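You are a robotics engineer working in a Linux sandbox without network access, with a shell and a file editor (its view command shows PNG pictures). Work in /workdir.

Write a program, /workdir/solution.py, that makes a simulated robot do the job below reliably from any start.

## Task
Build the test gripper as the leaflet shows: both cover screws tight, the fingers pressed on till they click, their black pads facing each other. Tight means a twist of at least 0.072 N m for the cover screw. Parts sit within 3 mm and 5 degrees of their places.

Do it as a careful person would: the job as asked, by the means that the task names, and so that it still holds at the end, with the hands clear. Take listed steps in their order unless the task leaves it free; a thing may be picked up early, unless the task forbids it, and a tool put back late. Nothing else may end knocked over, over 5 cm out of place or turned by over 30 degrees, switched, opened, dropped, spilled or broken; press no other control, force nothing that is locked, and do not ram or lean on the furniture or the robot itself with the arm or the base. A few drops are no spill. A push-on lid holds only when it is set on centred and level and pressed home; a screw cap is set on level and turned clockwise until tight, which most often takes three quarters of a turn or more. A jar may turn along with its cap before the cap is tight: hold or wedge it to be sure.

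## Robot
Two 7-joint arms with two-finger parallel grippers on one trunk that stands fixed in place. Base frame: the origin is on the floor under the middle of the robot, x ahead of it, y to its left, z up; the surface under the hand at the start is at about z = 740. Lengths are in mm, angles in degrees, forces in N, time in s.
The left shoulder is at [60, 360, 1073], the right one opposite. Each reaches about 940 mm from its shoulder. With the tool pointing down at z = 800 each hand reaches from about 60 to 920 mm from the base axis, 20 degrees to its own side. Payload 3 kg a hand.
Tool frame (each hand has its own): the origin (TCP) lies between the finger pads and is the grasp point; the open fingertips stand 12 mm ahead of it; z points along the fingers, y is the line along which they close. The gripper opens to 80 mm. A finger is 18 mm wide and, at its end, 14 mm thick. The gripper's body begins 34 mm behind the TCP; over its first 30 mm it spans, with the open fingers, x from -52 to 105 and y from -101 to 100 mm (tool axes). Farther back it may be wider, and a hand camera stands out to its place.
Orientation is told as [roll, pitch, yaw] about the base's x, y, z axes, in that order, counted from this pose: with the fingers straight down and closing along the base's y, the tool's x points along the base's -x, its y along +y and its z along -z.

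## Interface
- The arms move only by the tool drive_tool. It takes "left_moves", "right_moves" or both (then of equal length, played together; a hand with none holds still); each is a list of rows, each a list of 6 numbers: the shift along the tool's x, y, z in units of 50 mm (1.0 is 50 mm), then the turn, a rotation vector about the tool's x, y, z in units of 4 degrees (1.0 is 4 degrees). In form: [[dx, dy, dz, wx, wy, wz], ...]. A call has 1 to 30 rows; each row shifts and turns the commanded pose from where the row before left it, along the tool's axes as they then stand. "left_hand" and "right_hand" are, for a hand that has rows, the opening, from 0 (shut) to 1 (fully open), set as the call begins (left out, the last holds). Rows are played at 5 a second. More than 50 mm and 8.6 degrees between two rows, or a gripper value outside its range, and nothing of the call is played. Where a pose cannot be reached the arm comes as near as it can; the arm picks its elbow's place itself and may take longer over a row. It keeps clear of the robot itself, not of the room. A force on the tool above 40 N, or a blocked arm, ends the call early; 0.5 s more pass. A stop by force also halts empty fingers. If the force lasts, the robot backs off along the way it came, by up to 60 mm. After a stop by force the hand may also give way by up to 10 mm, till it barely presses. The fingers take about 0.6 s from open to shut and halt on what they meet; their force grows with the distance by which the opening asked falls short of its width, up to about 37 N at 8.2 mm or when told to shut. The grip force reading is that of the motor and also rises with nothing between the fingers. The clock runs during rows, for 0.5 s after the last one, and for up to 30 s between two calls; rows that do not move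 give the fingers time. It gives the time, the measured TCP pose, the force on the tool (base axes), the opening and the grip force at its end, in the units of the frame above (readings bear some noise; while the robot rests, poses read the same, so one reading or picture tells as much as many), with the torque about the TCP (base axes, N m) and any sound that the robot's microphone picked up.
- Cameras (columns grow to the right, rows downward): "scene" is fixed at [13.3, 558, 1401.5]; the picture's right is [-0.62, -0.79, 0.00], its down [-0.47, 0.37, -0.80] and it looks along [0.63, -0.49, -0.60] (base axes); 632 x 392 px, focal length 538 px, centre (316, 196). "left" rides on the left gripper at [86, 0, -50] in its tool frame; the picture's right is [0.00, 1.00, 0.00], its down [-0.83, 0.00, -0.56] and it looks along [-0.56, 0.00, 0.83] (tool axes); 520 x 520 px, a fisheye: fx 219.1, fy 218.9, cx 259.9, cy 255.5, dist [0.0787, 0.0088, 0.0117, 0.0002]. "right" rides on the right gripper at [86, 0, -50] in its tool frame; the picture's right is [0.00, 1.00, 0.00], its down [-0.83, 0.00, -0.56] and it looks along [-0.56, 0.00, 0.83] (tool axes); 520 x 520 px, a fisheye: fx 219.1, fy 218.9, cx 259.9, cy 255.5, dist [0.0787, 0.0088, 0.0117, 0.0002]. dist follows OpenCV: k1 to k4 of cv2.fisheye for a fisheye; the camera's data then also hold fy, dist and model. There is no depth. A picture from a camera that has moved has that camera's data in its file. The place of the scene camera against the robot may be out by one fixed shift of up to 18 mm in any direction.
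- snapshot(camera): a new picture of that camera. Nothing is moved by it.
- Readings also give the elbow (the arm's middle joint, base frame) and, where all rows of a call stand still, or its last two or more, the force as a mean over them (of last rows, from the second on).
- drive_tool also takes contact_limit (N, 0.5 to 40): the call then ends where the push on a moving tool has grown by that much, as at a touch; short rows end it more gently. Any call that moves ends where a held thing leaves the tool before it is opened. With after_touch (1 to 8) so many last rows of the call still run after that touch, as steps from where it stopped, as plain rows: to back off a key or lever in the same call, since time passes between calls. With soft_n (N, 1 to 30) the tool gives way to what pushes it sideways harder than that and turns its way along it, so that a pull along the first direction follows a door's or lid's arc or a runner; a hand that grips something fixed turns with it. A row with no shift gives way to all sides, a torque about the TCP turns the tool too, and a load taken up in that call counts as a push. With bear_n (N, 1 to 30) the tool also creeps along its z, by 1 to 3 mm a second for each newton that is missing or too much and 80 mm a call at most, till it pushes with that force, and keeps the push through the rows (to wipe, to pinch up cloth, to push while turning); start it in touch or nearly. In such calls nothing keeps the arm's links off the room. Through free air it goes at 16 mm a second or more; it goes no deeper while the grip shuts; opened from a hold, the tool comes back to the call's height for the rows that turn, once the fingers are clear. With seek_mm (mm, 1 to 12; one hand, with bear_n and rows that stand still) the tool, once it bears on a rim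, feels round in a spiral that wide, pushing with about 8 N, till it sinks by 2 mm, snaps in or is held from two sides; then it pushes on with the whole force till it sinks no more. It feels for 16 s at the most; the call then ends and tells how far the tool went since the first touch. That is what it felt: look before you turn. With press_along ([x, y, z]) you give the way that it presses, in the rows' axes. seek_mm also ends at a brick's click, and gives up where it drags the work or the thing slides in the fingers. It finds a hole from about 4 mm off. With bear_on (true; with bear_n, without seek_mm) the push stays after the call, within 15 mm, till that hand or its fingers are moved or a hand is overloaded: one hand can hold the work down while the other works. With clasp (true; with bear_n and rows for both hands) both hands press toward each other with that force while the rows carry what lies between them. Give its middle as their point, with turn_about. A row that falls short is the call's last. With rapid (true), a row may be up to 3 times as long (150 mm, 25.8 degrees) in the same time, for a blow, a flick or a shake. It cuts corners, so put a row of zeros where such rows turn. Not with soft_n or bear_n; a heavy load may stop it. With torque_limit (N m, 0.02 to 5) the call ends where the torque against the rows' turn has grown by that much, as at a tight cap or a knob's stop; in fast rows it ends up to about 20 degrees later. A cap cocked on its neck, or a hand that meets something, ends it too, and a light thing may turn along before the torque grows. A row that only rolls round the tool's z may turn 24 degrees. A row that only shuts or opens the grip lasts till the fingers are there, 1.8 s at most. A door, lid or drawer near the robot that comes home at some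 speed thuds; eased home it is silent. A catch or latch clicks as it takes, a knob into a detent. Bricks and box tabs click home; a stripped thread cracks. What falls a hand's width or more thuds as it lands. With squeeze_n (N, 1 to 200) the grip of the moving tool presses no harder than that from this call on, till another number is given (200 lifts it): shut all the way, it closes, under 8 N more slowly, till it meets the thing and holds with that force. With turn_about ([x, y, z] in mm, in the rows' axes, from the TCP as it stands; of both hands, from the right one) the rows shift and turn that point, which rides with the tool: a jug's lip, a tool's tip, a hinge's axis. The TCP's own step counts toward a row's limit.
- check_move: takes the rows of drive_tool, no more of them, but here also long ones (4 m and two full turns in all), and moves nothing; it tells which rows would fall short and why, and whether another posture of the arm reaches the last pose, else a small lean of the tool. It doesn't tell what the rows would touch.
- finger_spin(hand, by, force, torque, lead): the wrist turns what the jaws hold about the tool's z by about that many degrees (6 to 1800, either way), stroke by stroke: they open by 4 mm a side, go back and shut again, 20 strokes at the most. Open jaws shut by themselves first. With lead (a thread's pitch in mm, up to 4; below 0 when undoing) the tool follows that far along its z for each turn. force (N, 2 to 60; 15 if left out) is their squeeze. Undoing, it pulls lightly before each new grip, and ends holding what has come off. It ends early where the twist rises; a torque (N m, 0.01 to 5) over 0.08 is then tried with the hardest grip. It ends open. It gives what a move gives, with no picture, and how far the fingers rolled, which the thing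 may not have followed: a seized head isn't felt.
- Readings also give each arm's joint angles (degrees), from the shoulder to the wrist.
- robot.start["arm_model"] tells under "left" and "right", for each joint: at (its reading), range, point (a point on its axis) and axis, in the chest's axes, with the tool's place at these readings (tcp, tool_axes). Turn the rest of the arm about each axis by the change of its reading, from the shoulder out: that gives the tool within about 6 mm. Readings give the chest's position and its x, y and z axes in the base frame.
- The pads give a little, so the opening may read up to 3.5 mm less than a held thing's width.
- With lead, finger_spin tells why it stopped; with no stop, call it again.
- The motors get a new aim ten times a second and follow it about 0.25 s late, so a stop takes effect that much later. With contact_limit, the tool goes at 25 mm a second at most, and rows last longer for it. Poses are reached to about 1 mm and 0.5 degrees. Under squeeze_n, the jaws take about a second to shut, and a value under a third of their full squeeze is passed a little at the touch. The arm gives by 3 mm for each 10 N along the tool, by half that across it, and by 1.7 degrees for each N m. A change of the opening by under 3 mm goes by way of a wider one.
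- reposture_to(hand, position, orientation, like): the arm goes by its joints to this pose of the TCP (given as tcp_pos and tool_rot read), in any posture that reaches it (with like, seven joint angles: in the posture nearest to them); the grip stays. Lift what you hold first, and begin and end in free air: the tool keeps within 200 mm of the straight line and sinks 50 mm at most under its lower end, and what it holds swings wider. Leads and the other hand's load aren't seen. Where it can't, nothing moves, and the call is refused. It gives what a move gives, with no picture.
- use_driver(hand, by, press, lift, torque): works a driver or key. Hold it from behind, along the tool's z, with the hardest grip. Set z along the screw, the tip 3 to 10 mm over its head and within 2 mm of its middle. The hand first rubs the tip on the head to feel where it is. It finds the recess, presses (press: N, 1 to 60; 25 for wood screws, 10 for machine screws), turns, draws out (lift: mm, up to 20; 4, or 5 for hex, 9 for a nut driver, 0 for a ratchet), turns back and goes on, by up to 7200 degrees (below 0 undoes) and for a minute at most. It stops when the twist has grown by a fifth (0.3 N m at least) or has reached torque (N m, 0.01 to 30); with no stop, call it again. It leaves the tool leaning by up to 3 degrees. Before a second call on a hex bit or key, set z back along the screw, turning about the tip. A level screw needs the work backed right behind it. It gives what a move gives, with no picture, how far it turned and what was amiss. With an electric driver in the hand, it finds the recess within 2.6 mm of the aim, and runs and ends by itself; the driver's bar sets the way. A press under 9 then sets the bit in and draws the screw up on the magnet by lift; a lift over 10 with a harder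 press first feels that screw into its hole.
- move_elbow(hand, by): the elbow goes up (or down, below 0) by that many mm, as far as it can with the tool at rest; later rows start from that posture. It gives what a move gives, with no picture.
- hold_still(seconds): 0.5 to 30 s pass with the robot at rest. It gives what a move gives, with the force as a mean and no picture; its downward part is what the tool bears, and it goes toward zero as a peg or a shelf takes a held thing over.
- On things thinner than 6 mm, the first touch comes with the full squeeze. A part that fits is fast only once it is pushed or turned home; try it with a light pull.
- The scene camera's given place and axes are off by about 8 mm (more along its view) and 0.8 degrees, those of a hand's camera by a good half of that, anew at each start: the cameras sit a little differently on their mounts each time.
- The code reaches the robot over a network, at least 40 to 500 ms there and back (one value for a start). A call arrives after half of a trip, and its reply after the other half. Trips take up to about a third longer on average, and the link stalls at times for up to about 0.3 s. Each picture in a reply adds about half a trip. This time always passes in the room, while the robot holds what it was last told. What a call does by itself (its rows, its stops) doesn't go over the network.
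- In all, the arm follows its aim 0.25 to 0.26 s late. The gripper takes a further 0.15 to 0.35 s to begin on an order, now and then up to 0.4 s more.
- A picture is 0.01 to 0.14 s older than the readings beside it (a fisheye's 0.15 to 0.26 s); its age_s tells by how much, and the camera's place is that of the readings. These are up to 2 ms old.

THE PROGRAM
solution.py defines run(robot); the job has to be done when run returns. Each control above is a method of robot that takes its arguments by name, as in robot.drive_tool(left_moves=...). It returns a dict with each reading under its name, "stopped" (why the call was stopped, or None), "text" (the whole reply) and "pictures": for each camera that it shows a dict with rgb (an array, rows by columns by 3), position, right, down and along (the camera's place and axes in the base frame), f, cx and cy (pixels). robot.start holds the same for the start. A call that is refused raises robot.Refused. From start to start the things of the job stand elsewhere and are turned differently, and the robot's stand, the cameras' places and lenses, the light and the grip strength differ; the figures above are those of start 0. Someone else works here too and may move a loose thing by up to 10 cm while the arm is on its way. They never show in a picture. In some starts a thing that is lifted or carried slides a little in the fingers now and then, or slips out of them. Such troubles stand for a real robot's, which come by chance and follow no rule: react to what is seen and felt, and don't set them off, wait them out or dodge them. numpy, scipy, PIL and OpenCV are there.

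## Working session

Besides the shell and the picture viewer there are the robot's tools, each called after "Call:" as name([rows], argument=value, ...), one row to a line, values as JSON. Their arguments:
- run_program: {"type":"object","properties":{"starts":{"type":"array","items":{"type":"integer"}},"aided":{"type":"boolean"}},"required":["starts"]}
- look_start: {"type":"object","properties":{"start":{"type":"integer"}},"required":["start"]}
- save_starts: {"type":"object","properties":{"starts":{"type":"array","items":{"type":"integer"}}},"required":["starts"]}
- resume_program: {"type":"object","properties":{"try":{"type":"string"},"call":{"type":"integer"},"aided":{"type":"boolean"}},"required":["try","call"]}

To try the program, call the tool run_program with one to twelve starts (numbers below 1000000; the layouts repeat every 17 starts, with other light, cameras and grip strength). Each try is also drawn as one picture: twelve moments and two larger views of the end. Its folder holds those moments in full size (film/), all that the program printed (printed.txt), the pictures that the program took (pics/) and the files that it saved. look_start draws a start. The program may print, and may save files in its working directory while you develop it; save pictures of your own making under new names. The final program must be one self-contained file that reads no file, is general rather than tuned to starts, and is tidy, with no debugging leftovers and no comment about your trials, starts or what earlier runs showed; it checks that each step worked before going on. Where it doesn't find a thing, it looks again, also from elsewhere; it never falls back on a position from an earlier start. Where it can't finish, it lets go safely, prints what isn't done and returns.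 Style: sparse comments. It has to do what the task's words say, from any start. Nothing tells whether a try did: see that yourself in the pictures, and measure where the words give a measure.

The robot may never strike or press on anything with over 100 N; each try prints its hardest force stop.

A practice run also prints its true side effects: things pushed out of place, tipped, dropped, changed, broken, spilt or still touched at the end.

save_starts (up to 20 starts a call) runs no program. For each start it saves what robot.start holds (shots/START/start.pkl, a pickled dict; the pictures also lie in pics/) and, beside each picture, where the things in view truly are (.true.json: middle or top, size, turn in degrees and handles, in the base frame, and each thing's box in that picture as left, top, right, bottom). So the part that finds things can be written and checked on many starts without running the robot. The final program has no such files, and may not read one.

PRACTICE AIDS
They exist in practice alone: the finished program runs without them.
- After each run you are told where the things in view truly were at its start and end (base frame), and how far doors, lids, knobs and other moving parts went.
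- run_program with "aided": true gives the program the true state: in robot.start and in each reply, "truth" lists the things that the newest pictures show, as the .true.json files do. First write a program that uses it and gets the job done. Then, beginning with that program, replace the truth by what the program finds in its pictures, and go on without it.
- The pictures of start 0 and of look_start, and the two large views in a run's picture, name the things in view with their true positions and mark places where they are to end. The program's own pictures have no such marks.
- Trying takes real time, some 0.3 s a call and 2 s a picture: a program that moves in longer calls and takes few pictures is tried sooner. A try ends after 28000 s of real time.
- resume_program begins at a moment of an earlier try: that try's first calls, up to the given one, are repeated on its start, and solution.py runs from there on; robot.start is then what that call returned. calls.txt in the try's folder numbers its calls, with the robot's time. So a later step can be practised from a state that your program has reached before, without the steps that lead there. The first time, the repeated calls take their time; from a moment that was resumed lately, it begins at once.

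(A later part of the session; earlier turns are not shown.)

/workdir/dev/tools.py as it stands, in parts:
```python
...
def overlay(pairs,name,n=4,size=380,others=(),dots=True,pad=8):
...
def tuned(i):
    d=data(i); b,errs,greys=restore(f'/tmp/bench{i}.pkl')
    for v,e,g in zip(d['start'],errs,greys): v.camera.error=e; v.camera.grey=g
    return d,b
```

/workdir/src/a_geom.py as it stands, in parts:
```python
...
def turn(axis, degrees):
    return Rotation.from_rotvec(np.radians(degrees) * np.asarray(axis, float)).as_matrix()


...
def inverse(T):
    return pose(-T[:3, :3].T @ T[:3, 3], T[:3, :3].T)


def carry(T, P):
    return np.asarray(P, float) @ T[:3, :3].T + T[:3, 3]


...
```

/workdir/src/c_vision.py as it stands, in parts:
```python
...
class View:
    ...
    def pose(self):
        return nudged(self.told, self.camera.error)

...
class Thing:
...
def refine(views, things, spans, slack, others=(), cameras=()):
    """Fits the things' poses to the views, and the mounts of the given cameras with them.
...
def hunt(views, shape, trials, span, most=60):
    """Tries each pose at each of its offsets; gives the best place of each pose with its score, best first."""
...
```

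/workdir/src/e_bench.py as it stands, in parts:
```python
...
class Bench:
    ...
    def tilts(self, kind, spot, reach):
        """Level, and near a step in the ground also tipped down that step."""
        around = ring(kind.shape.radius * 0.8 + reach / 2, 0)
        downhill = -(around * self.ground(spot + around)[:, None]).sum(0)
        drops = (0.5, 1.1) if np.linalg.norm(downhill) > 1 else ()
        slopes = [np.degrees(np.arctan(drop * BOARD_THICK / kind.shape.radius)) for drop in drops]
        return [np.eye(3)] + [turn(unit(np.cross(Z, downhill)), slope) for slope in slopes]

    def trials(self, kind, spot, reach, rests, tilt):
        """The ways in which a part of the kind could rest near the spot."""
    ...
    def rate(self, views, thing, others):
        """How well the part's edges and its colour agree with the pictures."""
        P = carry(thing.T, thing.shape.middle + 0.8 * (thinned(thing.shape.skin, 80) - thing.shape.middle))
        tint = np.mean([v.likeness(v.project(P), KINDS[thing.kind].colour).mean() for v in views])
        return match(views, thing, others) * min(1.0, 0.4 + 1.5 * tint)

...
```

View /tmp/c_screw.png

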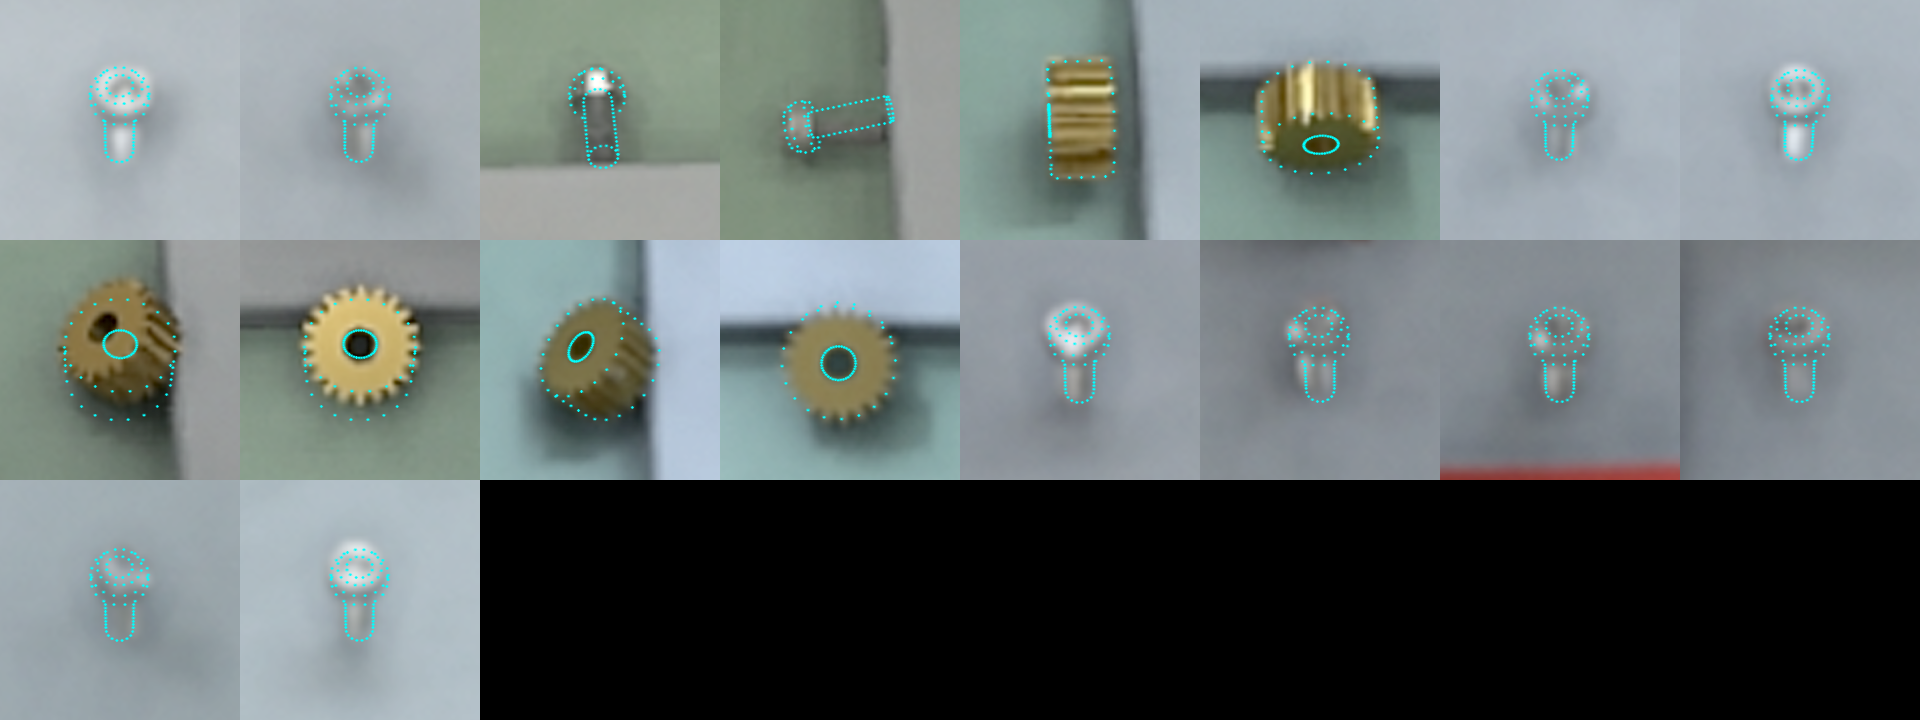

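```bash
cd /workdir/dev && cat > /tmp/t.py <<'E'
import sys; sys.path.insert(0,'/workdir/dev')
from t_find import *
O=[]
for i,k,c,R in ((13,'pinion',(655,255,750),turn(Y,35)),(1,'screw',(722.3,-229,743.6),turn(Y,81))):
    d,b=tuned(i); vs=[vs for kk,t,vs in d['close'] if kk==k and abs(t['centre'][0]-c[0])<2][0]; K=KINDS[k]
    print('edge',carry(inverse(b.board.T),c),b.level)
    p=Thing(k,K.shape,pose(c,R)@pose(-K.shape.middle)); print('truth',b.rate(vs,p,[]),hunt(vs,K.shape,[(p.T,np.zeros((1,3)))],2)[0][0]); O+=[(v,Thing(k,p.shape,p.T)) for v in vs]
    refine(vs,[p],(3,2),LOOSE); print('refined',b.rate(vs,p,[]),carry(p.T,p.shape.middle),p.T[:3,2]);O+=[(v,p) for v in vs]
    for rests in (K.rests[:1],K.rests[1:]):
      for tilt in b.tilts(K,np.array(c,float),10):
        for s,T in hunt(vs,K.shape,b.trials(K,np.array(c,float),10,rests,tilt),2)[:2]:
            q=Thing(k,K.shape,T); refine(vs,[q],SPANS,LOOSE); print('  %.2f'%s,carry(T,K.shape.middle)-c,T[:3,2],'-> %.2f'%b.rate(vs,q,[]),carry(q.T,K.shape.middle)-c,q.T[:3,2])
overlay(O,'/tmp/a.png',4,300,pad=10)
E
python /tmp/t.py
```

```text
edge [-275.85  169.9     0.58] 749.4271533783142
truth 0.7199003239282399 0.39476216634114586
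refined 0.7532872412926079 [654.86 255.51 750.56] [ 0.61 -0.02  0.79]
  0.31 [ 0.    1.2  -5.07] [0. 0. 1.] -> 0.56 [-0.99  0.88 -6.01] [ 0.11 -0.02  0.99]
  0.36 [ 1.01  0.   -1.61] [0.39 0.   0.92] -> 0.72 [0.61 0.9  0.17] [ 0.48 -0.08  0.87]
  0.38 [-0.34  0.    0.65] [0.68 0.   0.74] -> 0.76 [-0.3   0.48  0.77] [ 0.65 -0.01  0.76]
  0.28 [5.28 6.13 0.03] [-0.97 -0.26  0.  ] -> 0.45 [4.5  6.86 1.4 ] [-0.9  -0.41  0.17]
  0.28 [5.5  2.4  0.03] [ 1. -0.  0.] -> 0.33 [4.74 1.2  0.78] [ 1.    0.04 -0.04]
  0.33 [5.67 9.25 0.71] [ 0.65  0.71 -0.27] -> 0.31 [5.7  9.27 0.86] [ 0.67  0.67 -0.33]
  0.33 [5.13 9.95 1.12] [-0.65 -0.71  0.27] -> 0.31 [5.72 9.28 0.88] [-0.68 -0.67  0.31]
  0.26 [0.26 5.65 1.05] [-0.52  0.71  0.48] -> 0.37 [1.04 6.22 1.88] [-0.44  0.76  0.47]
  0.26 [ 1.38 10.03  1.25] [-0.37 -0.87  0.34] -> 0.34 [ 0.83 10.32  3.08] [-0.43 -0.79  0.44]
edge [105.46 170.05  -5.85] 749.4839297411578
truth 0.3025390093690522 0.21826001803080242
refined 0.3623816517765954 [ 721.91 -229.21  744.13] [0.98 0.05 0.18]
  0.16 [-1.2   0.    4.88] [0. 0. 1.] -> 0.37 [-0.99 -0.29  3.53] [0.11 0.1  0.99]
  0.14 [-4.52  0.    4.93] [ 0.46 -0.    0.89] -> 0.31 [-3.38 -0.37  4.18] [0.47 0.11 0.87]
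  0.17 [-1.5   3.6   3.55] [ 0.75 -0.    0.66] -> 0.27 [-0.82  3.68  2.83] [ 0.75 -0.05  0.65]
  0.26 [-1.62  3.6  -0.68] [-0.99  0.    0.15] -> 0.37 [-1.84  2.88 -0.27] [-0.99  0.02  0.16]
  0.23 [-8.4  11.58  6.85] [-0.   -0.99  0.15] -> 0.33 [-8.4  10.98  5.95] [ 0.08 -0.99  0.12]
  0.24 [ -8.54 -11.58   6.56] [0.07 0.99 0.13] -> 0.35 [ -7.97 -11.78   6.64] [0.06 1.   0.05]
  0.24 [-0.69  0.    2.24] [ 0.95  0.   -0.32] -> 0.42 [-1.61 -0.25  3.78] [ 0.97  0.06 -0.24]
  0.25 [ -8.62 -11.58   7.49] [0.11 0.99 0.1 ] -> 0.35 [ -8.06 -11.81   6.53] [0.04 1.   0.02]
  0.23 [-8.62 11.58  6.81] [ 0.11 -0.99  0.1 ] -> 0.34 [-8.38 10.92  5.78] [ 0.09 -0.99  0.08]
```

View /tmp/a.png

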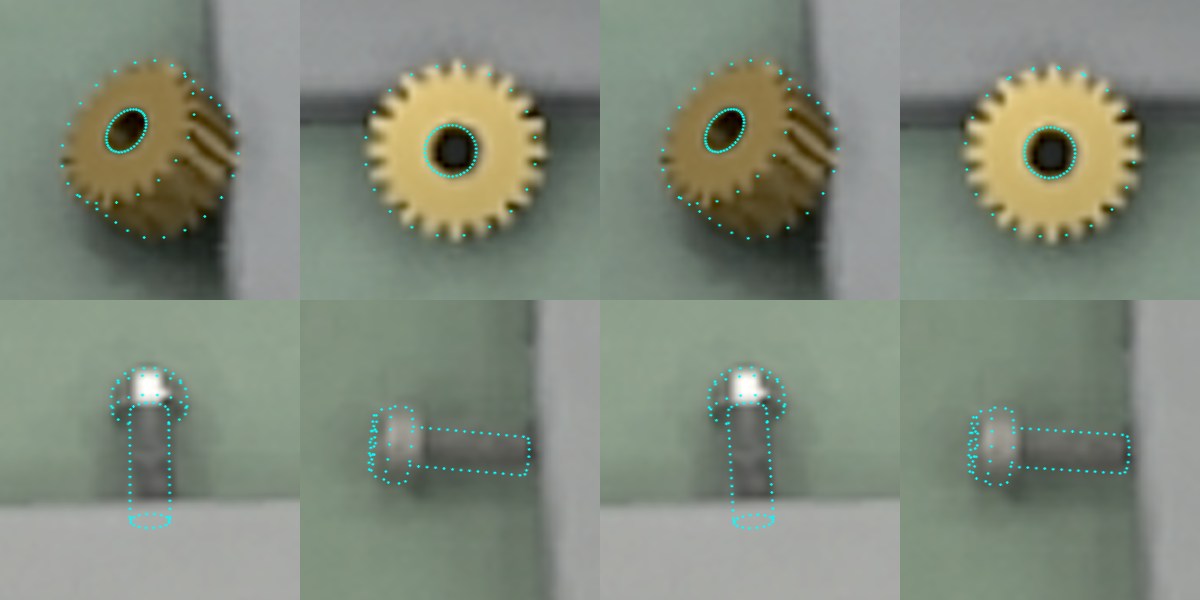

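```bash
cd /workdir && ls -la src dev && wc -l src/*.py
```

```text
dev:
total 4816
drwxr-xr-x 3 agent agent    4096 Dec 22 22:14 .
drwxr-xr-x 8 agent agent    4096 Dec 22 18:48 ..
drwxr-xr-x 2 agent agent    4096 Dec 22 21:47 __pycache__
-rw-r--r-- 1 agent agent    3767 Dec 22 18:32 base.py
-rw-r--r-- 1 agent agent 4872241 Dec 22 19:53 driver_views.pkl
-rw-r--r-- 1 agent agent     461 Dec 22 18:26 e1.py
-rw-r--r-- 1 agent agent     961 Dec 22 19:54 e2.py
-rw-r--r-- 1 agent agent    1832 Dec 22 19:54 ex.py
-rw-r--r-- 1 agent agent     355 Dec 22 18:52 lib.py
-rw-r--r-- 1 agent agent    1215 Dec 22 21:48 mock.py
-rw-r--r-- 1 agent agent    1189 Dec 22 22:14 t_close.py
-rw-r--r-- 1 agent agent    1319 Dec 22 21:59 t_find.py
-rw-r--r-- 1 agent agent    5275 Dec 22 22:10 tools.py
-rw-r--r-- 1 agent agent     331 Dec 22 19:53 v4.py

src:
total 68
drwxr-xr-x 2 agent agent  4096 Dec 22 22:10 .
drwxr-xr-x 8 agent agent  4096 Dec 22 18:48 ..
-rw-r--r-- 1 agent agent  6390 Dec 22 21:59 a_geom.py
-rw-r--r-- 1 agent agent  5127 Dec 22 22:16 b_shapes.py
-rw-r--r-- 1 agent agent 12509 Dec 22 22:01 c_vision.py
-rw-r--r-- 1 agent agent  7803 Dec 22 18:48 d_arm.py
-rw-r--r-- 1 agent agent 11010 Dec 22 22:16 e_bench.py
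-rw-r--r-- 1 agent agent  4853 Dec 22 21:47 f_crew.py
  174 src/a_geom.py
   86 src/b_shapes.py
  258 src/c_vision.py
  172 src/d_arm.py
  202 src/e_bench.py
   87 src/f_crew.py
  979 total
```

```bash
cd /workdir && cat src/a_geom.py src/b_shapes.py
```

```text
"""Builds the test gripper: pinion, two racks, cover, two screws, two fingers."""
import itertools
from collections import namedtuple

import cv2
import numpy as np
from scipy import ndimage
from scipy.spatial import ConvexHull, cKDTree
from scipy.spatial.transform import Rotation

X, Y, Z = np.eye(3)
DOWN = np.diag([-1.0, 1.0, -1.0])
HANDS = ('left', 'right')


class Trouble(Exception):
    """A step did not work out."""


# ---------------------------------------------------------------- geometry

def unit(v):
    return v / (np.linalg.norm(v, axis=-1, keepdims=True) + 1e-12)


def turn(axis, degrees):
    return Rotation.from_rotvec(np.radians(degrees) * np.asarray(axis, float)).as_matrix()


def pose(p=(0, 0, 0), R=None):
    T = np.eye(4)
    T[:3, 3] = p
    if R is not None:
        T[:3, :3] = R
    return T


def inverse(T):
    return pose(-T[:3, :3].T @ T[:3, 3], T[:3, :3].T)


def carry(T, P):
    return np.asarray(P, float) @ T[:3, :3].T + T[:3, 3]


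def shifted(T, d):
    return pose(T[:3, 3] + d, T[:3, :3])


def nudged(T, d):
    return T @ pose(d[:3], Rotation.from_rotvec(d[3:]).as_matrix())


def rotvec(R):
    return Rotation.from_matrix(R).as_rotvec()


def angle(a, b):
    return np.degrees(np.arctan2(np.linalg.norm(np.cross(a, b)), np.dot(a, b)))


def heading(v):
    return np.degrees(np.arctan2(v[1], v[0]))


def apart(A, B):
    """Distance and angle between two poses."""
    return (np.linalg.norm(A[:3, 3] - B[:3, 3]),
            np.degrees(np.linalg.norm(rotvec(A[:3, :3].T @ B[:3, :3]))))


def swing(a, b):
    """The shortest rotation that takes direction a to direction b."""
    axis = np.cross(a, b)
    if np.linalg.norm(axis) < 1e-9:
        axis = np.cross(a, X if abs(a[0]) < 0.9 else Y)
    return turn(unit(axis), angle(a, b))


def thinned(items, most):
    return items[np.linspace(0, len(items) - 1, min(most, len(items))).astype(int)]


def grid(half_x, half_y, step):
    xs, ys = (np.arange(-(half // step), half // step + 1) * step for half in (half_x, half_y))
    return np.stack(np.meshgrid(xs, ys, [0.0], indexing='ij'), -1)[:, :, 0]


def box(x0, x1, y0, y1, z0, z1):
    return np.array(list(itertools.product((x0, x1), (y0, y1), (z0, z1))), float)


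def ring(radius, z, x=0.0, y=0.0, n=24):
    a = np.arange(n) * 2 * np.pi / n
    return np.stack([x + radius * np.cos(a), y + radius * np.sin(a), np.full(n, float(z))], 1)


def lathe(profile, x=0.0, y=0.0, n=24):
    return np.vstack([ring(r, z, x, y, n) for r, z in profile])


class Shape:
    """A union of convex solids, with points sampled along the edges that a camera can see."""

    def __init__(self, solids, marks=(), step=2.0):
        hulls = [ConvexHull(s) for s in solids]
        self.corners = np.vstack(solids)
        planes = [h.equations[np.unique(h.equations.round(4) + 0.0, axis=0, return_index=True)[1]] for h in hulls]
        self.planes = np.vstack(planes)
        self.firsts = np.cumsum([0] + [len(p) for p in planes[:-1]])
        self.middle = (self.corners.min(0) + self.corners.max(0)) / 2
        self.radius = np.linalg.norm(self.corners - self.middle, axis=1).max()
        rows = []
        for h in hulls:
            for i, others in enumerate(h.neighbors):
                for k, j in enumerate(others):
                    na, nb = h.equations[i, :3], h.equations[j, :3]
                    if j > i and na @ nb < 0.9999:
                        a, b = h.points[np.delete(h.simplices[i], k)]
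                        rows += [(p, unit(b - a), na, nb) for p in self.along(a, b, step)]
        rows = np.array(rows)
        rows = rows[self.is_edge(rows)]
        drawn = [(p, unit(b - a), n, n) for loop, n in marks
                 for a, b in zip(loop, np.roll(loop, 1, 0)) for p in self.along(a, b, step)]
        rounded = np.einsum('ij,ij->i', rows[:, 2], rows[:, 3]) > 0.84
        self.rounded = np.r_[rounded, np.zeros(len(drawn), bool)]
        self.points, self.tangents, self.na, self.nb = np.array(list(rows) + drawn).transpose(1, 0, 2)
        self.skin = self.spread(hulls, 3.0 if self.radius < 150 else 10.0)

    @staticmethod
    def along(a, b, step):
        n = max(1, int(np.linalg.norm(b - a) / step))
        return a + (b - a) * (np.arange(n)[:, None] + 0.5) / n

    def is_edge(self, rows):
        a = np.radians(np.arange(36) * 10 + 3)[:, None, None]
        around = np.cos(a) * rows[:, 2] + np.sin(a) * np.cross(rows[:, 1], rows[:, 2])
        filled = (self.distance(rows[:, 0] + 0.1 * around) < 0).sum(0)
        return (filled != 18) & (filled < 33)

    def spread(self, hulls, step):
        out = [self.corners]
        for h in hulls:
            for a, b, c in h.points[h.simplices]:
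                n = int(max(np.linalg.norm(b - a), np.linalg.norm(c - a), np.linalg.norm(c - b)) / step) + 1
                u, v = np.tril_indices(n + 1)
                out.append(a + np.outer(u / n, b - a) + np.outer(v / n, c - b))
        P = np.vstack(out)
        P = P[np.unique(np.floor(P / step), axis=0, return_index=True)[1]]
        return P[self.distance(P) > -0.3]

    def distance(self, P):
        """How far points lie outside (a lower bound); below zero inside."""
        d = P @ self.planes[:, :3].T + self.planes[:, 3]
        return np.maximum.reduceat(d, self.firsts, axis=-1).min(-1)

    def hides(self, P, eye, grow=-0.05):
        """Which points it keeps from being seen."""
        hidden = np.linalg.norm(np.cross(unit(P - eye), self.middle - eye), axis=1) < self.radius + 2 * abs(grow)
        d0 = P[hidden] @ self.planes[:, :3].T + self.planes[:, 3] - grow
        slope = self.planes[:, :3] @ eye + self.planes[:, 3] - grow - d0
        slope[np.abs(slope) < 1e-9] = 1e-9
        t = -d0 / slope
        enter = np.maximum.reduceat(np.where(slope < 0, t, 0), self.firsts, axis=1)
        leave = np.minimum.reduceat(np.where(slope > 0, t, 1), self.firsts, axis=1)
        hidden[hidden] = (np.maximum(enter, 0) < np.minimum(leave, 1)).any(1)
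        return hidden

    def seen_from(self, eye):
        sight = eye - self.points
        fa, fb = np.einsum('ij,ij->i', sight, self.na) > 0, np.einsum('ij,ij->i', sight, self.nb) > 0
        lengthwise = np.abs(np.einsum('ij,ij->i', unit(sight), self.tangents)) > 0.95
        found = np.flatnonzero(np.where(self.rounded, fa != fb, fa | fb) & ~lengthwise)
        return found[~self.hides(self.points[found], eye)]


# ---------------------------------------------------------------- the kit, in mm

def rectangle(x0, x1, y0, y1, z):
    return np.array([(x0, y0, z), (x1, y0, z), (x1, y1, z), (x0, y1, z)], float)


SCREW_X, POST_X, POCKET, BODY_HEIGHT, COVER_THICK = 57.0, 35.0, 12.0, 46.0, 6.0

# Body: the origin is the middle of its top face, x its long way.
BODY = Shape(
    [box(-66, 66, -27, 27, -36, -POCKET), box(-66, -46, -27, 27, -POCKET, 0), box(46, 66, -27, 27, -POCKET, 0),
     box(-46, 46, 21.6, 27, -POCKET, 0), box(-46, 46, -27, -21.6, -POCKET, 0),
     box(-49.5, 49.5, -41.5, 41.5, -BODY_HEIGHT, -37), box(-30, 30, -20, 20, -37, -36)],
    [(ring(2.5, 0, s * SCREW_X, 0, 10), Z) for s in (-1, 1)], step=3.0)

# Cover: the origin is the middle of its underside.
COVER = Shape(
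    [box(-66, 66, s * 8, s * 27, 0, 6) for s in (-1, 1)] + [box(s * 43.5, s * 66, -8, 8, 0, 6) for s in (-1, 1)]
    + [box(-18.5, 18.5, -8, 8, 0, 6)],
    [(ring(r, 6, s * SCREW_X, s * y, 10), Z) for s in (-1, 1) for r, y in ((2.75, 0), (2.2, 18))], step=3.0)

# Rack: the origin is under its post, x runs along its toothed arm.
RACK = Shape(
    [box(-9, 9, -21, 21, 0, 11), box(9, 48, 10, 21, 0, 11),
     np.vstack([box(-5, 5, -7, 7, 11, 32), rectangle(-4, 4, -6, 6, 34)])], step=1.5)

# Finger: the origin is under its socket, x points the way its pad faces.
FINGER = Shape(
    [box(-9.5, 9.5, -11.2, 11.2, 0, 24),
     np.vstack([rectangle(-9.5, 9.5, -9.5, 9.5, 24), rectangle(1.6, 9.5, -9.5, 9.5, 66)]),
     box(9.5, 12, -8.5, 8.5, 40, 64)], step=1.5)

PINION = Shape([lathe([(10.6, 0), (10.6, 11)], n=20)], [(ring(3.15, 11, n=40), Z), (ring(3.15, 0, n=40), -Z)], step=2.0)

# Screw: the origin is its tip.
SCREW = Shape([lathe([(2.3, 0), (2.3, 14)], n=16), lathe([(4.5, 14), (4.5, 16.5), (3.5, 18)], n=16)],
              [(ring(2.1, 18, n=12), Z)], step=1.0)

# Screwdriver: the origin is its tip, z runs up its handle.
DRIVER = Shape(
    [lathe([(0.5, 0), (2.85, 4), (2.85, 101)], n=12), lathe([(8, 101), (12.2, 104), (13.3, 110), (12.5, 125.7)], n=16),
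     lathe([(12.3, 125.7), (15.4, 142), (16.2, 160), (16.5, 193), (15, 199.5), (10.5, 203), (5, 204)], n=16)],
    [(np.array([a, b]), unit((a + b) * (1, 1, 0))) for loop in (ring(2.95, 13.5, n=6), ring(16.6, 187.7, n=16))
     for a, b in zip(loop, np.roll(loop, 1, 0))], step=4.0)

# rests: the sides on which a part can lie, the usual one first. spins: how often it repeats about its z.
# mark: the point of it that stands out in its colour, and reach: how far from there that may seem to be.
Kind = namedtuple('Kind', 'shape count colour rests spins mark reach')
KINDS = {
    'body': Kind(BODY, 1, 'dark', [-Z], 2, (0, 0, -15), 48),
    'cover': Kind(COVER, 1, 'red', [-Z], 2, (0, 0, 3), 32),
    'screwdriver': Kind(DRIVER, 1, 'yellow', [(-1, 0, -0.05)], 1, (0, 0, 113), 16),
    'finger': Kind(FINGER, 2, 'orange', [-Z, -X, Y, -Y, (1, 0, -0.06), (-1, 0, 0.26)], 1, (0, 0, 16), 21),
    'pinion': Kind(PINION, 1, 'yellow', [-Z, -X], 24, (0, 0, 6), 10),
    'rack': Kind(RACK, 2, 'steel', [-Z, -X, (0, 0.84, 0.55), Y, -Y, (0.46, 0, 0.89)], 1, (12, 4, 8), 30),
    'screw': Kind(SCREW, 2, 'steel', [-Z, (-1, 0, -0.15), Z], 24, (0, 0, 11), 9),
}

# Board: the origin is the middle of its top. It bears a strip and the cover's two supports.
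BOARD_THICK = 10.0
FITTINGS = [box(155, 239, 7, 32, 0, 8), box(162, 170, 60, 130, 0, 8), box(230, 238, 60, 130, 0, 8)]
BOARD_BOXES = [box(-309.3, 309.3, -159.3, 159.3, -BOARD_THICK, 0)] + FITTINGS
LABEL = Shape([box(-296, -184, -151, -135, -1, 0)], step=50.0)
BOARD, FITTED = Shape(BOARD_BOXES, [(rectangle(-296, -184, -151, -135, 0), Z)], step=8.0), Shape(FITTINGS, step=8.0)

# Leaflet: the origin is the middle of its foot, it leans back along y.
LEAFLET = Shape([np.vstack([rectangle(-210, 210, 0, 0.6, 0), rectangle(-210, 210, 139.4, 140, 262)])], step=10.0)
LEAFLET_STAND = Shape([np.vstack([rectangle(-210, 210, 0, 200, -20), LEAFLET.corners])], step=100.0)

# The robot's own hand, in its tool frame. A jaw's origin is on its pad.
JAW = Shape([box(-8.7, 8.7, 0.3, 14.7, -6.3, 11), box(-10.5, 10.5, 12, 25.5, -34, -22),
             np.vstack([rectangle(-9, 9, 8, 15, -6), rectangle(-10.5, 10.5, 15, 25.5, -22)])], step=20.0)
BROW = Shape([box(-21, 21, -101, 101, -60, -34)], step=40.0)
PALM = Shape([np.vstack([rectangle(-21, 21, -101, 101, -34), box(-32, 32, -104, 104, -110, -60)]),
              box(-53, -30, -50, 50, -82, -44), box(66, 106, -15, 15, -70, -31), box(30, 70, -6, 6, -90, -50),
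              lathe([(50, -100), (62, -150), (62, -290)], n=10)], step=20.0)

# The lines of the open jaws that the hand's own camera sees clearly.
JAW_LINES = [((7.8, 41, 9.7), (7.8, 48.5, 9.7)), ((-8.5, 41, -6.3), (-8.5, 48.5, -6.3)),
             ((8.8, 49.45, -5), (8.8, 49.45, 8.5)), ((8.45, 54.6, -4), (8.45, 54.6, 8.5)),
             ((8, 48.75, -6), (-7, 48.75, -6)), ((8.85, 56.35, -8.1), (10.05, 63.85, -20.1)),
             ((10.35, 65.3, -24), (10.35, 65.3, -32))]
OPEN_JAWS = Shape([box(-1, 1, -1, 1, -200, -199)],
                  [(np.array(ends) * (1, s, 1), X) for ends in JAW_LINES for s in (-1, 1)], step=2.0)
```

```bash
cd /workdir && cat src/c_vision.py
```

```text
# ---------------------------------------------------------------- pictures

HUES = {'red': 10, 'orange': 53, 'yellow': 76}


class Camera:
    """A camera's nominal mount, and how far it really sits from that."""

    def __init__(self, name, mount):
        self.name, self.mount = name, mount
        self.error, self.grey = np.zeros(6), np.full(3, 130.0)


class View:
    def __init__(self, picture, camera, tools, gaps):
        self.camera, self.tools, self.gaps = camera, tools, gaps
        self.rgb = picture['rgb']
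        self.told = tools.get(camera.name, np.eye(4)) @ camera.mount
        self.focal = np.array([picture['f'], picture.get('fy', picture['f'])])
        self.centre = np.array([picture['cx'], picture['cy']])
        self.fisheye = picture['dist'] if picture.get('model') == 'fisheye' else None
        self.slopes, self.maps = None, {}

    @property
    def pose(self):
        return nudged(self.told, self.camera.error)

    def bend(self, t):
        k, s = self.fisheye, t * t
        return t * (1 + s * (k[0] + s * (k[1] + s * (k[2] + s * k[3]))))

    def pixels(self, C):
        """Pixels of points given in the camera's own axes."""
        if self.fisheye is None:
            return C[..., :2] / np.maximum(C[..., 2:], 1e-3) * self.focal + self.centre
        r = np.linalg.norm(C[..., :2], axis=-1, keepdims=True) + 1e-9
        return self.bend(np.minimum(np.arctan2(r, C[..., 2:]), 1.6)) * C[..., :2] / r * self.focal + self.centre

    def project(self, P):
        return self.pixels(carry(inverse(self.pose), P))

    def rays(self, uv):
        """Directions through pixels, in the camera's own axes."""
        xy = (np.asarray(uv, float) - self.centre) / self.focal
        r = np.linalg.norm(xy, axis=-1, keepdims=True) + 1e-12
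        if self.fisheye is None:
            t = np.arctan(r)
        else:
            table = np.linspace(0, 1.6, 1601)
            t = np.interp(r, self.bend(table), table)
        return np.concatenate([np.sin(t) * xy / r, np.cos(t)], -1)

    def inside(self, uv, margin=3):
        h, w = self.rgb.shape[:2]
        ok = (uv > margin).all(-1) & (uv < np.array([w, h]) - 1 - margin).all(-1)
        if self.fisheye is not None:
            ok &= np.linalg.norm(uv - self.centre, axis=-1) < 255 - margin
        return ok

    def gradients(self):
        if self.slopes is None:
            image = cv2.GaussianBlur(self.rgb.astype(np.float32), (0, 0), 0.6)
            light = cv2.GaussianBlur(image.mean(2), (0, 0), 4)[..., None]
            self.slopes = [cv2.Scharr(image, -1, i, 1 - i) / 32 * np.sqrt(140 / (light + 20)) for i in (1, 0)]
        return self.slopes

    def sharpness(self, uv, normals):
        """Strength of an edge across the normals, less that along them."""
        gx, gy = (sample(g, uv) for g in self.gradients())
        nx, ny = normals[..., :1], normals[..., 1:]
        return np.linalg.norm(gx * nx + gy * ny, axis=-1), np.linalg.norm(gy * nx - gx * ny, axis=-1)

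    def tensor(self):
        gx, gy = self.gradients()
        return (gx * gx).sum(2), (gx * gy).sum(2), (gy * gy).sum(2)

    def corners(self):
        xx, xy, yy = (cv2.GaussianBlur(t, (0, 0), 2.0) for t in self.tensor())
        least = np.maximum((xx + yy) / 2 - np.hypot((xx - yy) / 2, xy) - 0.05 * (xx + yy), 0)
        return least / (least + 8)

    def likeness(self, uv, colour):
        """How much the pixels look like the colour, judged against the grey of the board."""
        shade = np.log((sample(self.rgb, uv) + 6.0) / self.camera.grey)
        a, b = shade[..., 0] - shade[..., 1], shade[..., 1] - shade[..., 2]
        if colour in HUES:
            off = np.abs(np.degrees(np.arctan2(b, a)) - HUES[colour])
            return np.clip(np.hypot(a, b) * 4 - 1, 0, 1) * np.clip((15 - off) / 6, 0, 1)
        plain = np.clip((0.3 - np.hypot(a, b)) * 7, 0, 1)
        return plain * np.clip(-0.8 - 2.5 * shade.mean(-1), 0, 1) if colour == 'dark' else plain

    def evidence(self, span):
        """For each pixel and each of eight directions, how clear an edge lies within span pixels."""
        if span not in self.maps:
            xx, xy, yy = self.tensor()
            power, way = xx + yy, 0.5 * np.arctan2(2 * xy, xx - yy)
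            clarity = power / (power + 25) * power / (cv2.dilate(power, np.ones((3, 3))) + 1e-6)
            clarity *= self.inside(np.indices(power.shape)[::-1].transpose(1, 2, 0), 4)
            disc = cv2.getStructuringElement(cv2.MORPH_ELLIPSE, (2 * span - 1,) * 2)
            layers = np.stack([cv2.dilate(clarity * np.cos(way - k * np.pi / 8) ** 8, disc) for k in range(8)], -1)
            layers = cv2.GaussianBlur(layers, (0, 0), 0.3 + span / 2.5)
            self.maps[span] = (layers - 0.5 * layers.mean(-1, keepdims=True)).astype(np.float16)
        return self.maps[span]


def sample(image, uv):
    flat = np.asarray(uv, np.float32).reshape(-1, 2)
    n = len(flat)
    padded = np.zeros((n // 1024 + 1, 1024, 2), np.float32)
    padded.reshape(-1, 2)[:n] = flat
    values = cv2.remap(image, padded, None, cv2.INTER_LINEAR)
    return values.reshape((-1,) + image.shape[2:])[:n].reshape(uv.shape[:-1] + image.shape[2:])


class Thing:
    def __init__(self, kind, shape, T, hand=None):
        self.kind, self.shape, self.T, self.hand = kind, shape, T, hand

    @property
    def fringe(self):
        return 0.8 if self.kind in ('jaw', 'palm') else -0.05

    def place(self, view):
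        """Its pose in the base frame when the picture was taken; T is in the tool frame while a hand holds it."""
        return view.tools[self.hand] @ self.T if self.hand else self.T


def outline(view, thing, others=()):
    """The thing's edge points that the view shows: their indices, pixels and normals in the picture."""
    camera = view.pose
    T = inverse(camera) @ thing.place(view)
    shown = thing.shape.seen_from(inverse(T)[:3, 3])
    P = thing.shape.points[shown]
    uv = view.pixels(carry(T, P))
    keep = view.inside(uv)
    for other in others:
        if other is not thing and keep.any():
            back = inverse(other.place(view))
            keep &= ~other.shape.hides(carry(back @ thing.place(view), P), carry(back, camera[:3, 3]), other.fringe)
    shown, uv = shown[keep], uv[keep]
    way = unit(view.pixels(carry(T, P[keep] + 0.1 * thing.shape.tangents[shown])) - uv)
    return shown, uv, way[:, ::-1] * (1, -1)


def find_edges(view, uv, normals, span):
    """Offsets along the normals to the likeliest edges within span pixels, and how clear these are."""
    step = 0.5 if span < 8 else 1.0
    offsets = np.arange(-span - step, span + 1.5 * step, step)
    across, along = view.sharpness(uv[:, None] + offsets[:, None] * normals[:, None], normals[:, None])
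    mid = across[:, 1:-1]
    peak = (mid > across[:, :-2]) & (mid >= across[:, 2:]) & (mid > 1.5 * along[:, 1:-1])
    merit = peak * mid / (mid + 12) * np.exp(-(offsets[1:-1] / span) ** 2)
    k = merit.argmax(1)
    a, b, c = (across[np.arange(len(uv)), k + i] for i in range(3))
    found = merit.max(1) > 0
    shift = np.where(found, 0.5 * (a - c) / np.minimum(a - 2 * b + c, -1e-6), 0)
    return offsets[k + 1] + step * shift, found * b ** 2 / (b ** 2 + 25)


def constraints(view, thing, others, span):
    """Edge points of the model, and the planes through the camera in which the picture puts them."""
    shown, uv, normals = outline(view, thing, others)
    if len(shown) < 4:
        return None
    offsets, clarity = find_edges(view, uv, normals, span)
    at = uv + offsets[:, None] * normals
    planes = unit(np.cross(view.rays(at), view.rays(at + normals[:, ::-1] * (1, -1))))
    return thing.shape.points[shown], planes, clarity


def refine(views, things, spans, slack, others=(), cameras=()):
    """Fits the things' poses to the views, and the mounts of the given cameras with them.

    slack is how far a pose may plausibly move: three lengths and three angles, in its parent's axes.
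    """
    pairs = list(itertools.product(views, range(len(things))))
    slack = np.broadcast_to(slack, (len(things), 6))
    for camera in cameras:
        if camera.name in HANDS:
            pairs += [(v, len(things)) for v in views if v.camera is camera and v.gaps[camera.name] > 79]
            things = things + [Thing('jaws', OPEN_JAWS, np.eye(4), camera.name)]
            slack = np.vstack([slack, np.full(6, 1e-3)])
    firsts = [t.T for t in things]
    stiffness = 1 / (slack * np.r_[1, 1, 1, [np.pi / 180] * 3]) ** 2
    n = 6 * (len(things) + len(cameras))
    for span in spans:
        seen = [(v, k, constraints(v, things[k], () if things[k].kind == 'jaws' else others, span)) for v, k in pairs]
        for _ in range(2):
            H, g = np.zeros((n, n)), np.zeros(n)
            for view, k, found in seen:
                if found is None:
                    continue
                thing, (P, planes, clarity) = things[k], found
                T = inverse(view.pose) @ thing.place(view)
                C = carry(T, P)
                scale = view.focal[0] / np.linalg.norm(C, axis=1, keepdims=True)
                residual = (C * planes * scale).sum(1)
                R = thing.T[:3, :3]
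                across = planes @ T[:3, :3] @ R.T
                J = np.c_[across, np.cross((P - thing.shape.middle) @ R.T, across)]
                index = 6 * k + np.arange(6)
                if view.camera in cameras:
                    J = np.c_[J, -planes, -np.cross(C, planes)]
                    index = np.r_[index, 6 * (len(things) + cameras.index(view.camera)) + np.arange(6)]
                J = J * scale
                weight = clarity / (1 + (residual / max(0.6, span / 3)) ** 2) ** 2 / max(1, span / 3) ** 2
                H[np.ix_(index, index)] += J.T @ (J * weight[:, None])
                g[index] += J.T @ (residual * weight)
            drift = [np.r_[carry(t.T, t.shape.middle) - carry(f, t.shape.middle), rotvec(t.T[:3, :3] @ f[:3, :3].T)]
                     for t, f in zip(things, firsts)] + [c.error for c in cameras]
            prior = np.concatenate(list(stiffness) + [1 / np.r_[3, 3, 7, [0.008] * 3] ** 2] * len(cameras))
            steps = -np.linalg.solve(H + np.diag(prior), g + prior * np.concatenate(drift)).reshape(-1, 6)
            for thing, d in zip(things, steps):
                R = Rotation.from_rotvec(d[3:]).as_matrix() @ thing.T[:3, :3]
                thing.T = pose(carry(thing.T, thing.shape.middle) + d[:3] - R @ thing.shape.middle, R)
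            for camera, d in zip(cameras, steps[len(things):]):
                camera.error = camera.error + d


def match(views, thing, others=()):
    """The share of the thing's visible edges that the views bear out."""
    hits = []
    for view in views:
        shown, uv, normals = outline(view, thing, others)
        if len(shown) >= 4:
            offsets, clarity = find_edges(view, uv, normals, 2)
            hits.append(clarity * np.exp(-(offsets / 1.3) ** 2))
    return float(np.concatenate(hits).mean()) if hits else 0.0


def hunt(views, shape, trials, span, most=60):
    """Tries each pose at each of its offsets; gives the best place of each pose with its score, best first."""
    found = []
    for T, offsets in trials:
        total, count = np.zeros(len(offsets)), 0
        for view in views:
            back = inverse(view.pose)
            shown = thinned(shape.seen_from(inverse(back @ T)[:3, 3]), most)
            P = shape.points[shown]
            C = carry(back @ T, P)
            way = view.pixels(carry(back @ T, P + 0.1 * shape.tangents[shown])) - view.pixels(C)
            layer = np.rint(np.arctan2(-way[:, 0], way[:, 1]) * 8 / np.pi).astype(int) % 8
            uv = np.rint(view.pixels((C + (offsets @ back[:3, :3].T)[:, None]).astype(np.float32))).astype(int)
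            u, v = (np.clip(uv[..., i], 0, view.rgb.shape[1 - i] - 1) for i in (0, 1))
            total += view.evidence(span)[v, u, layer].sum(1, dtype=float)
            count += len(shown)
        found.append((total.max() / max(count, 1), shifted(T, offsets[total.argmax()])))
    return sorted(found, key=lambda item: -item[0])


def aim_by_jaws(view):
    """Finds roughly where a hand's camera sits from how it sees the open jaws."""
    tool, axes = view.tools[view.camera.name], view.told[:3, :3]
    offsets = (grid(9, 9, 1.5)[:, :, None] + np.arange(-16, 17, 2)[:, None] * Z).reshape(-1, 3)
    seen = hunt([view], OPEN_JAWS, [(tool, offsets @ axes.T)], 2, 120)[0][1]
    view.camera.error[:3] = (tool - seen)[:3, 3] @ axes
```

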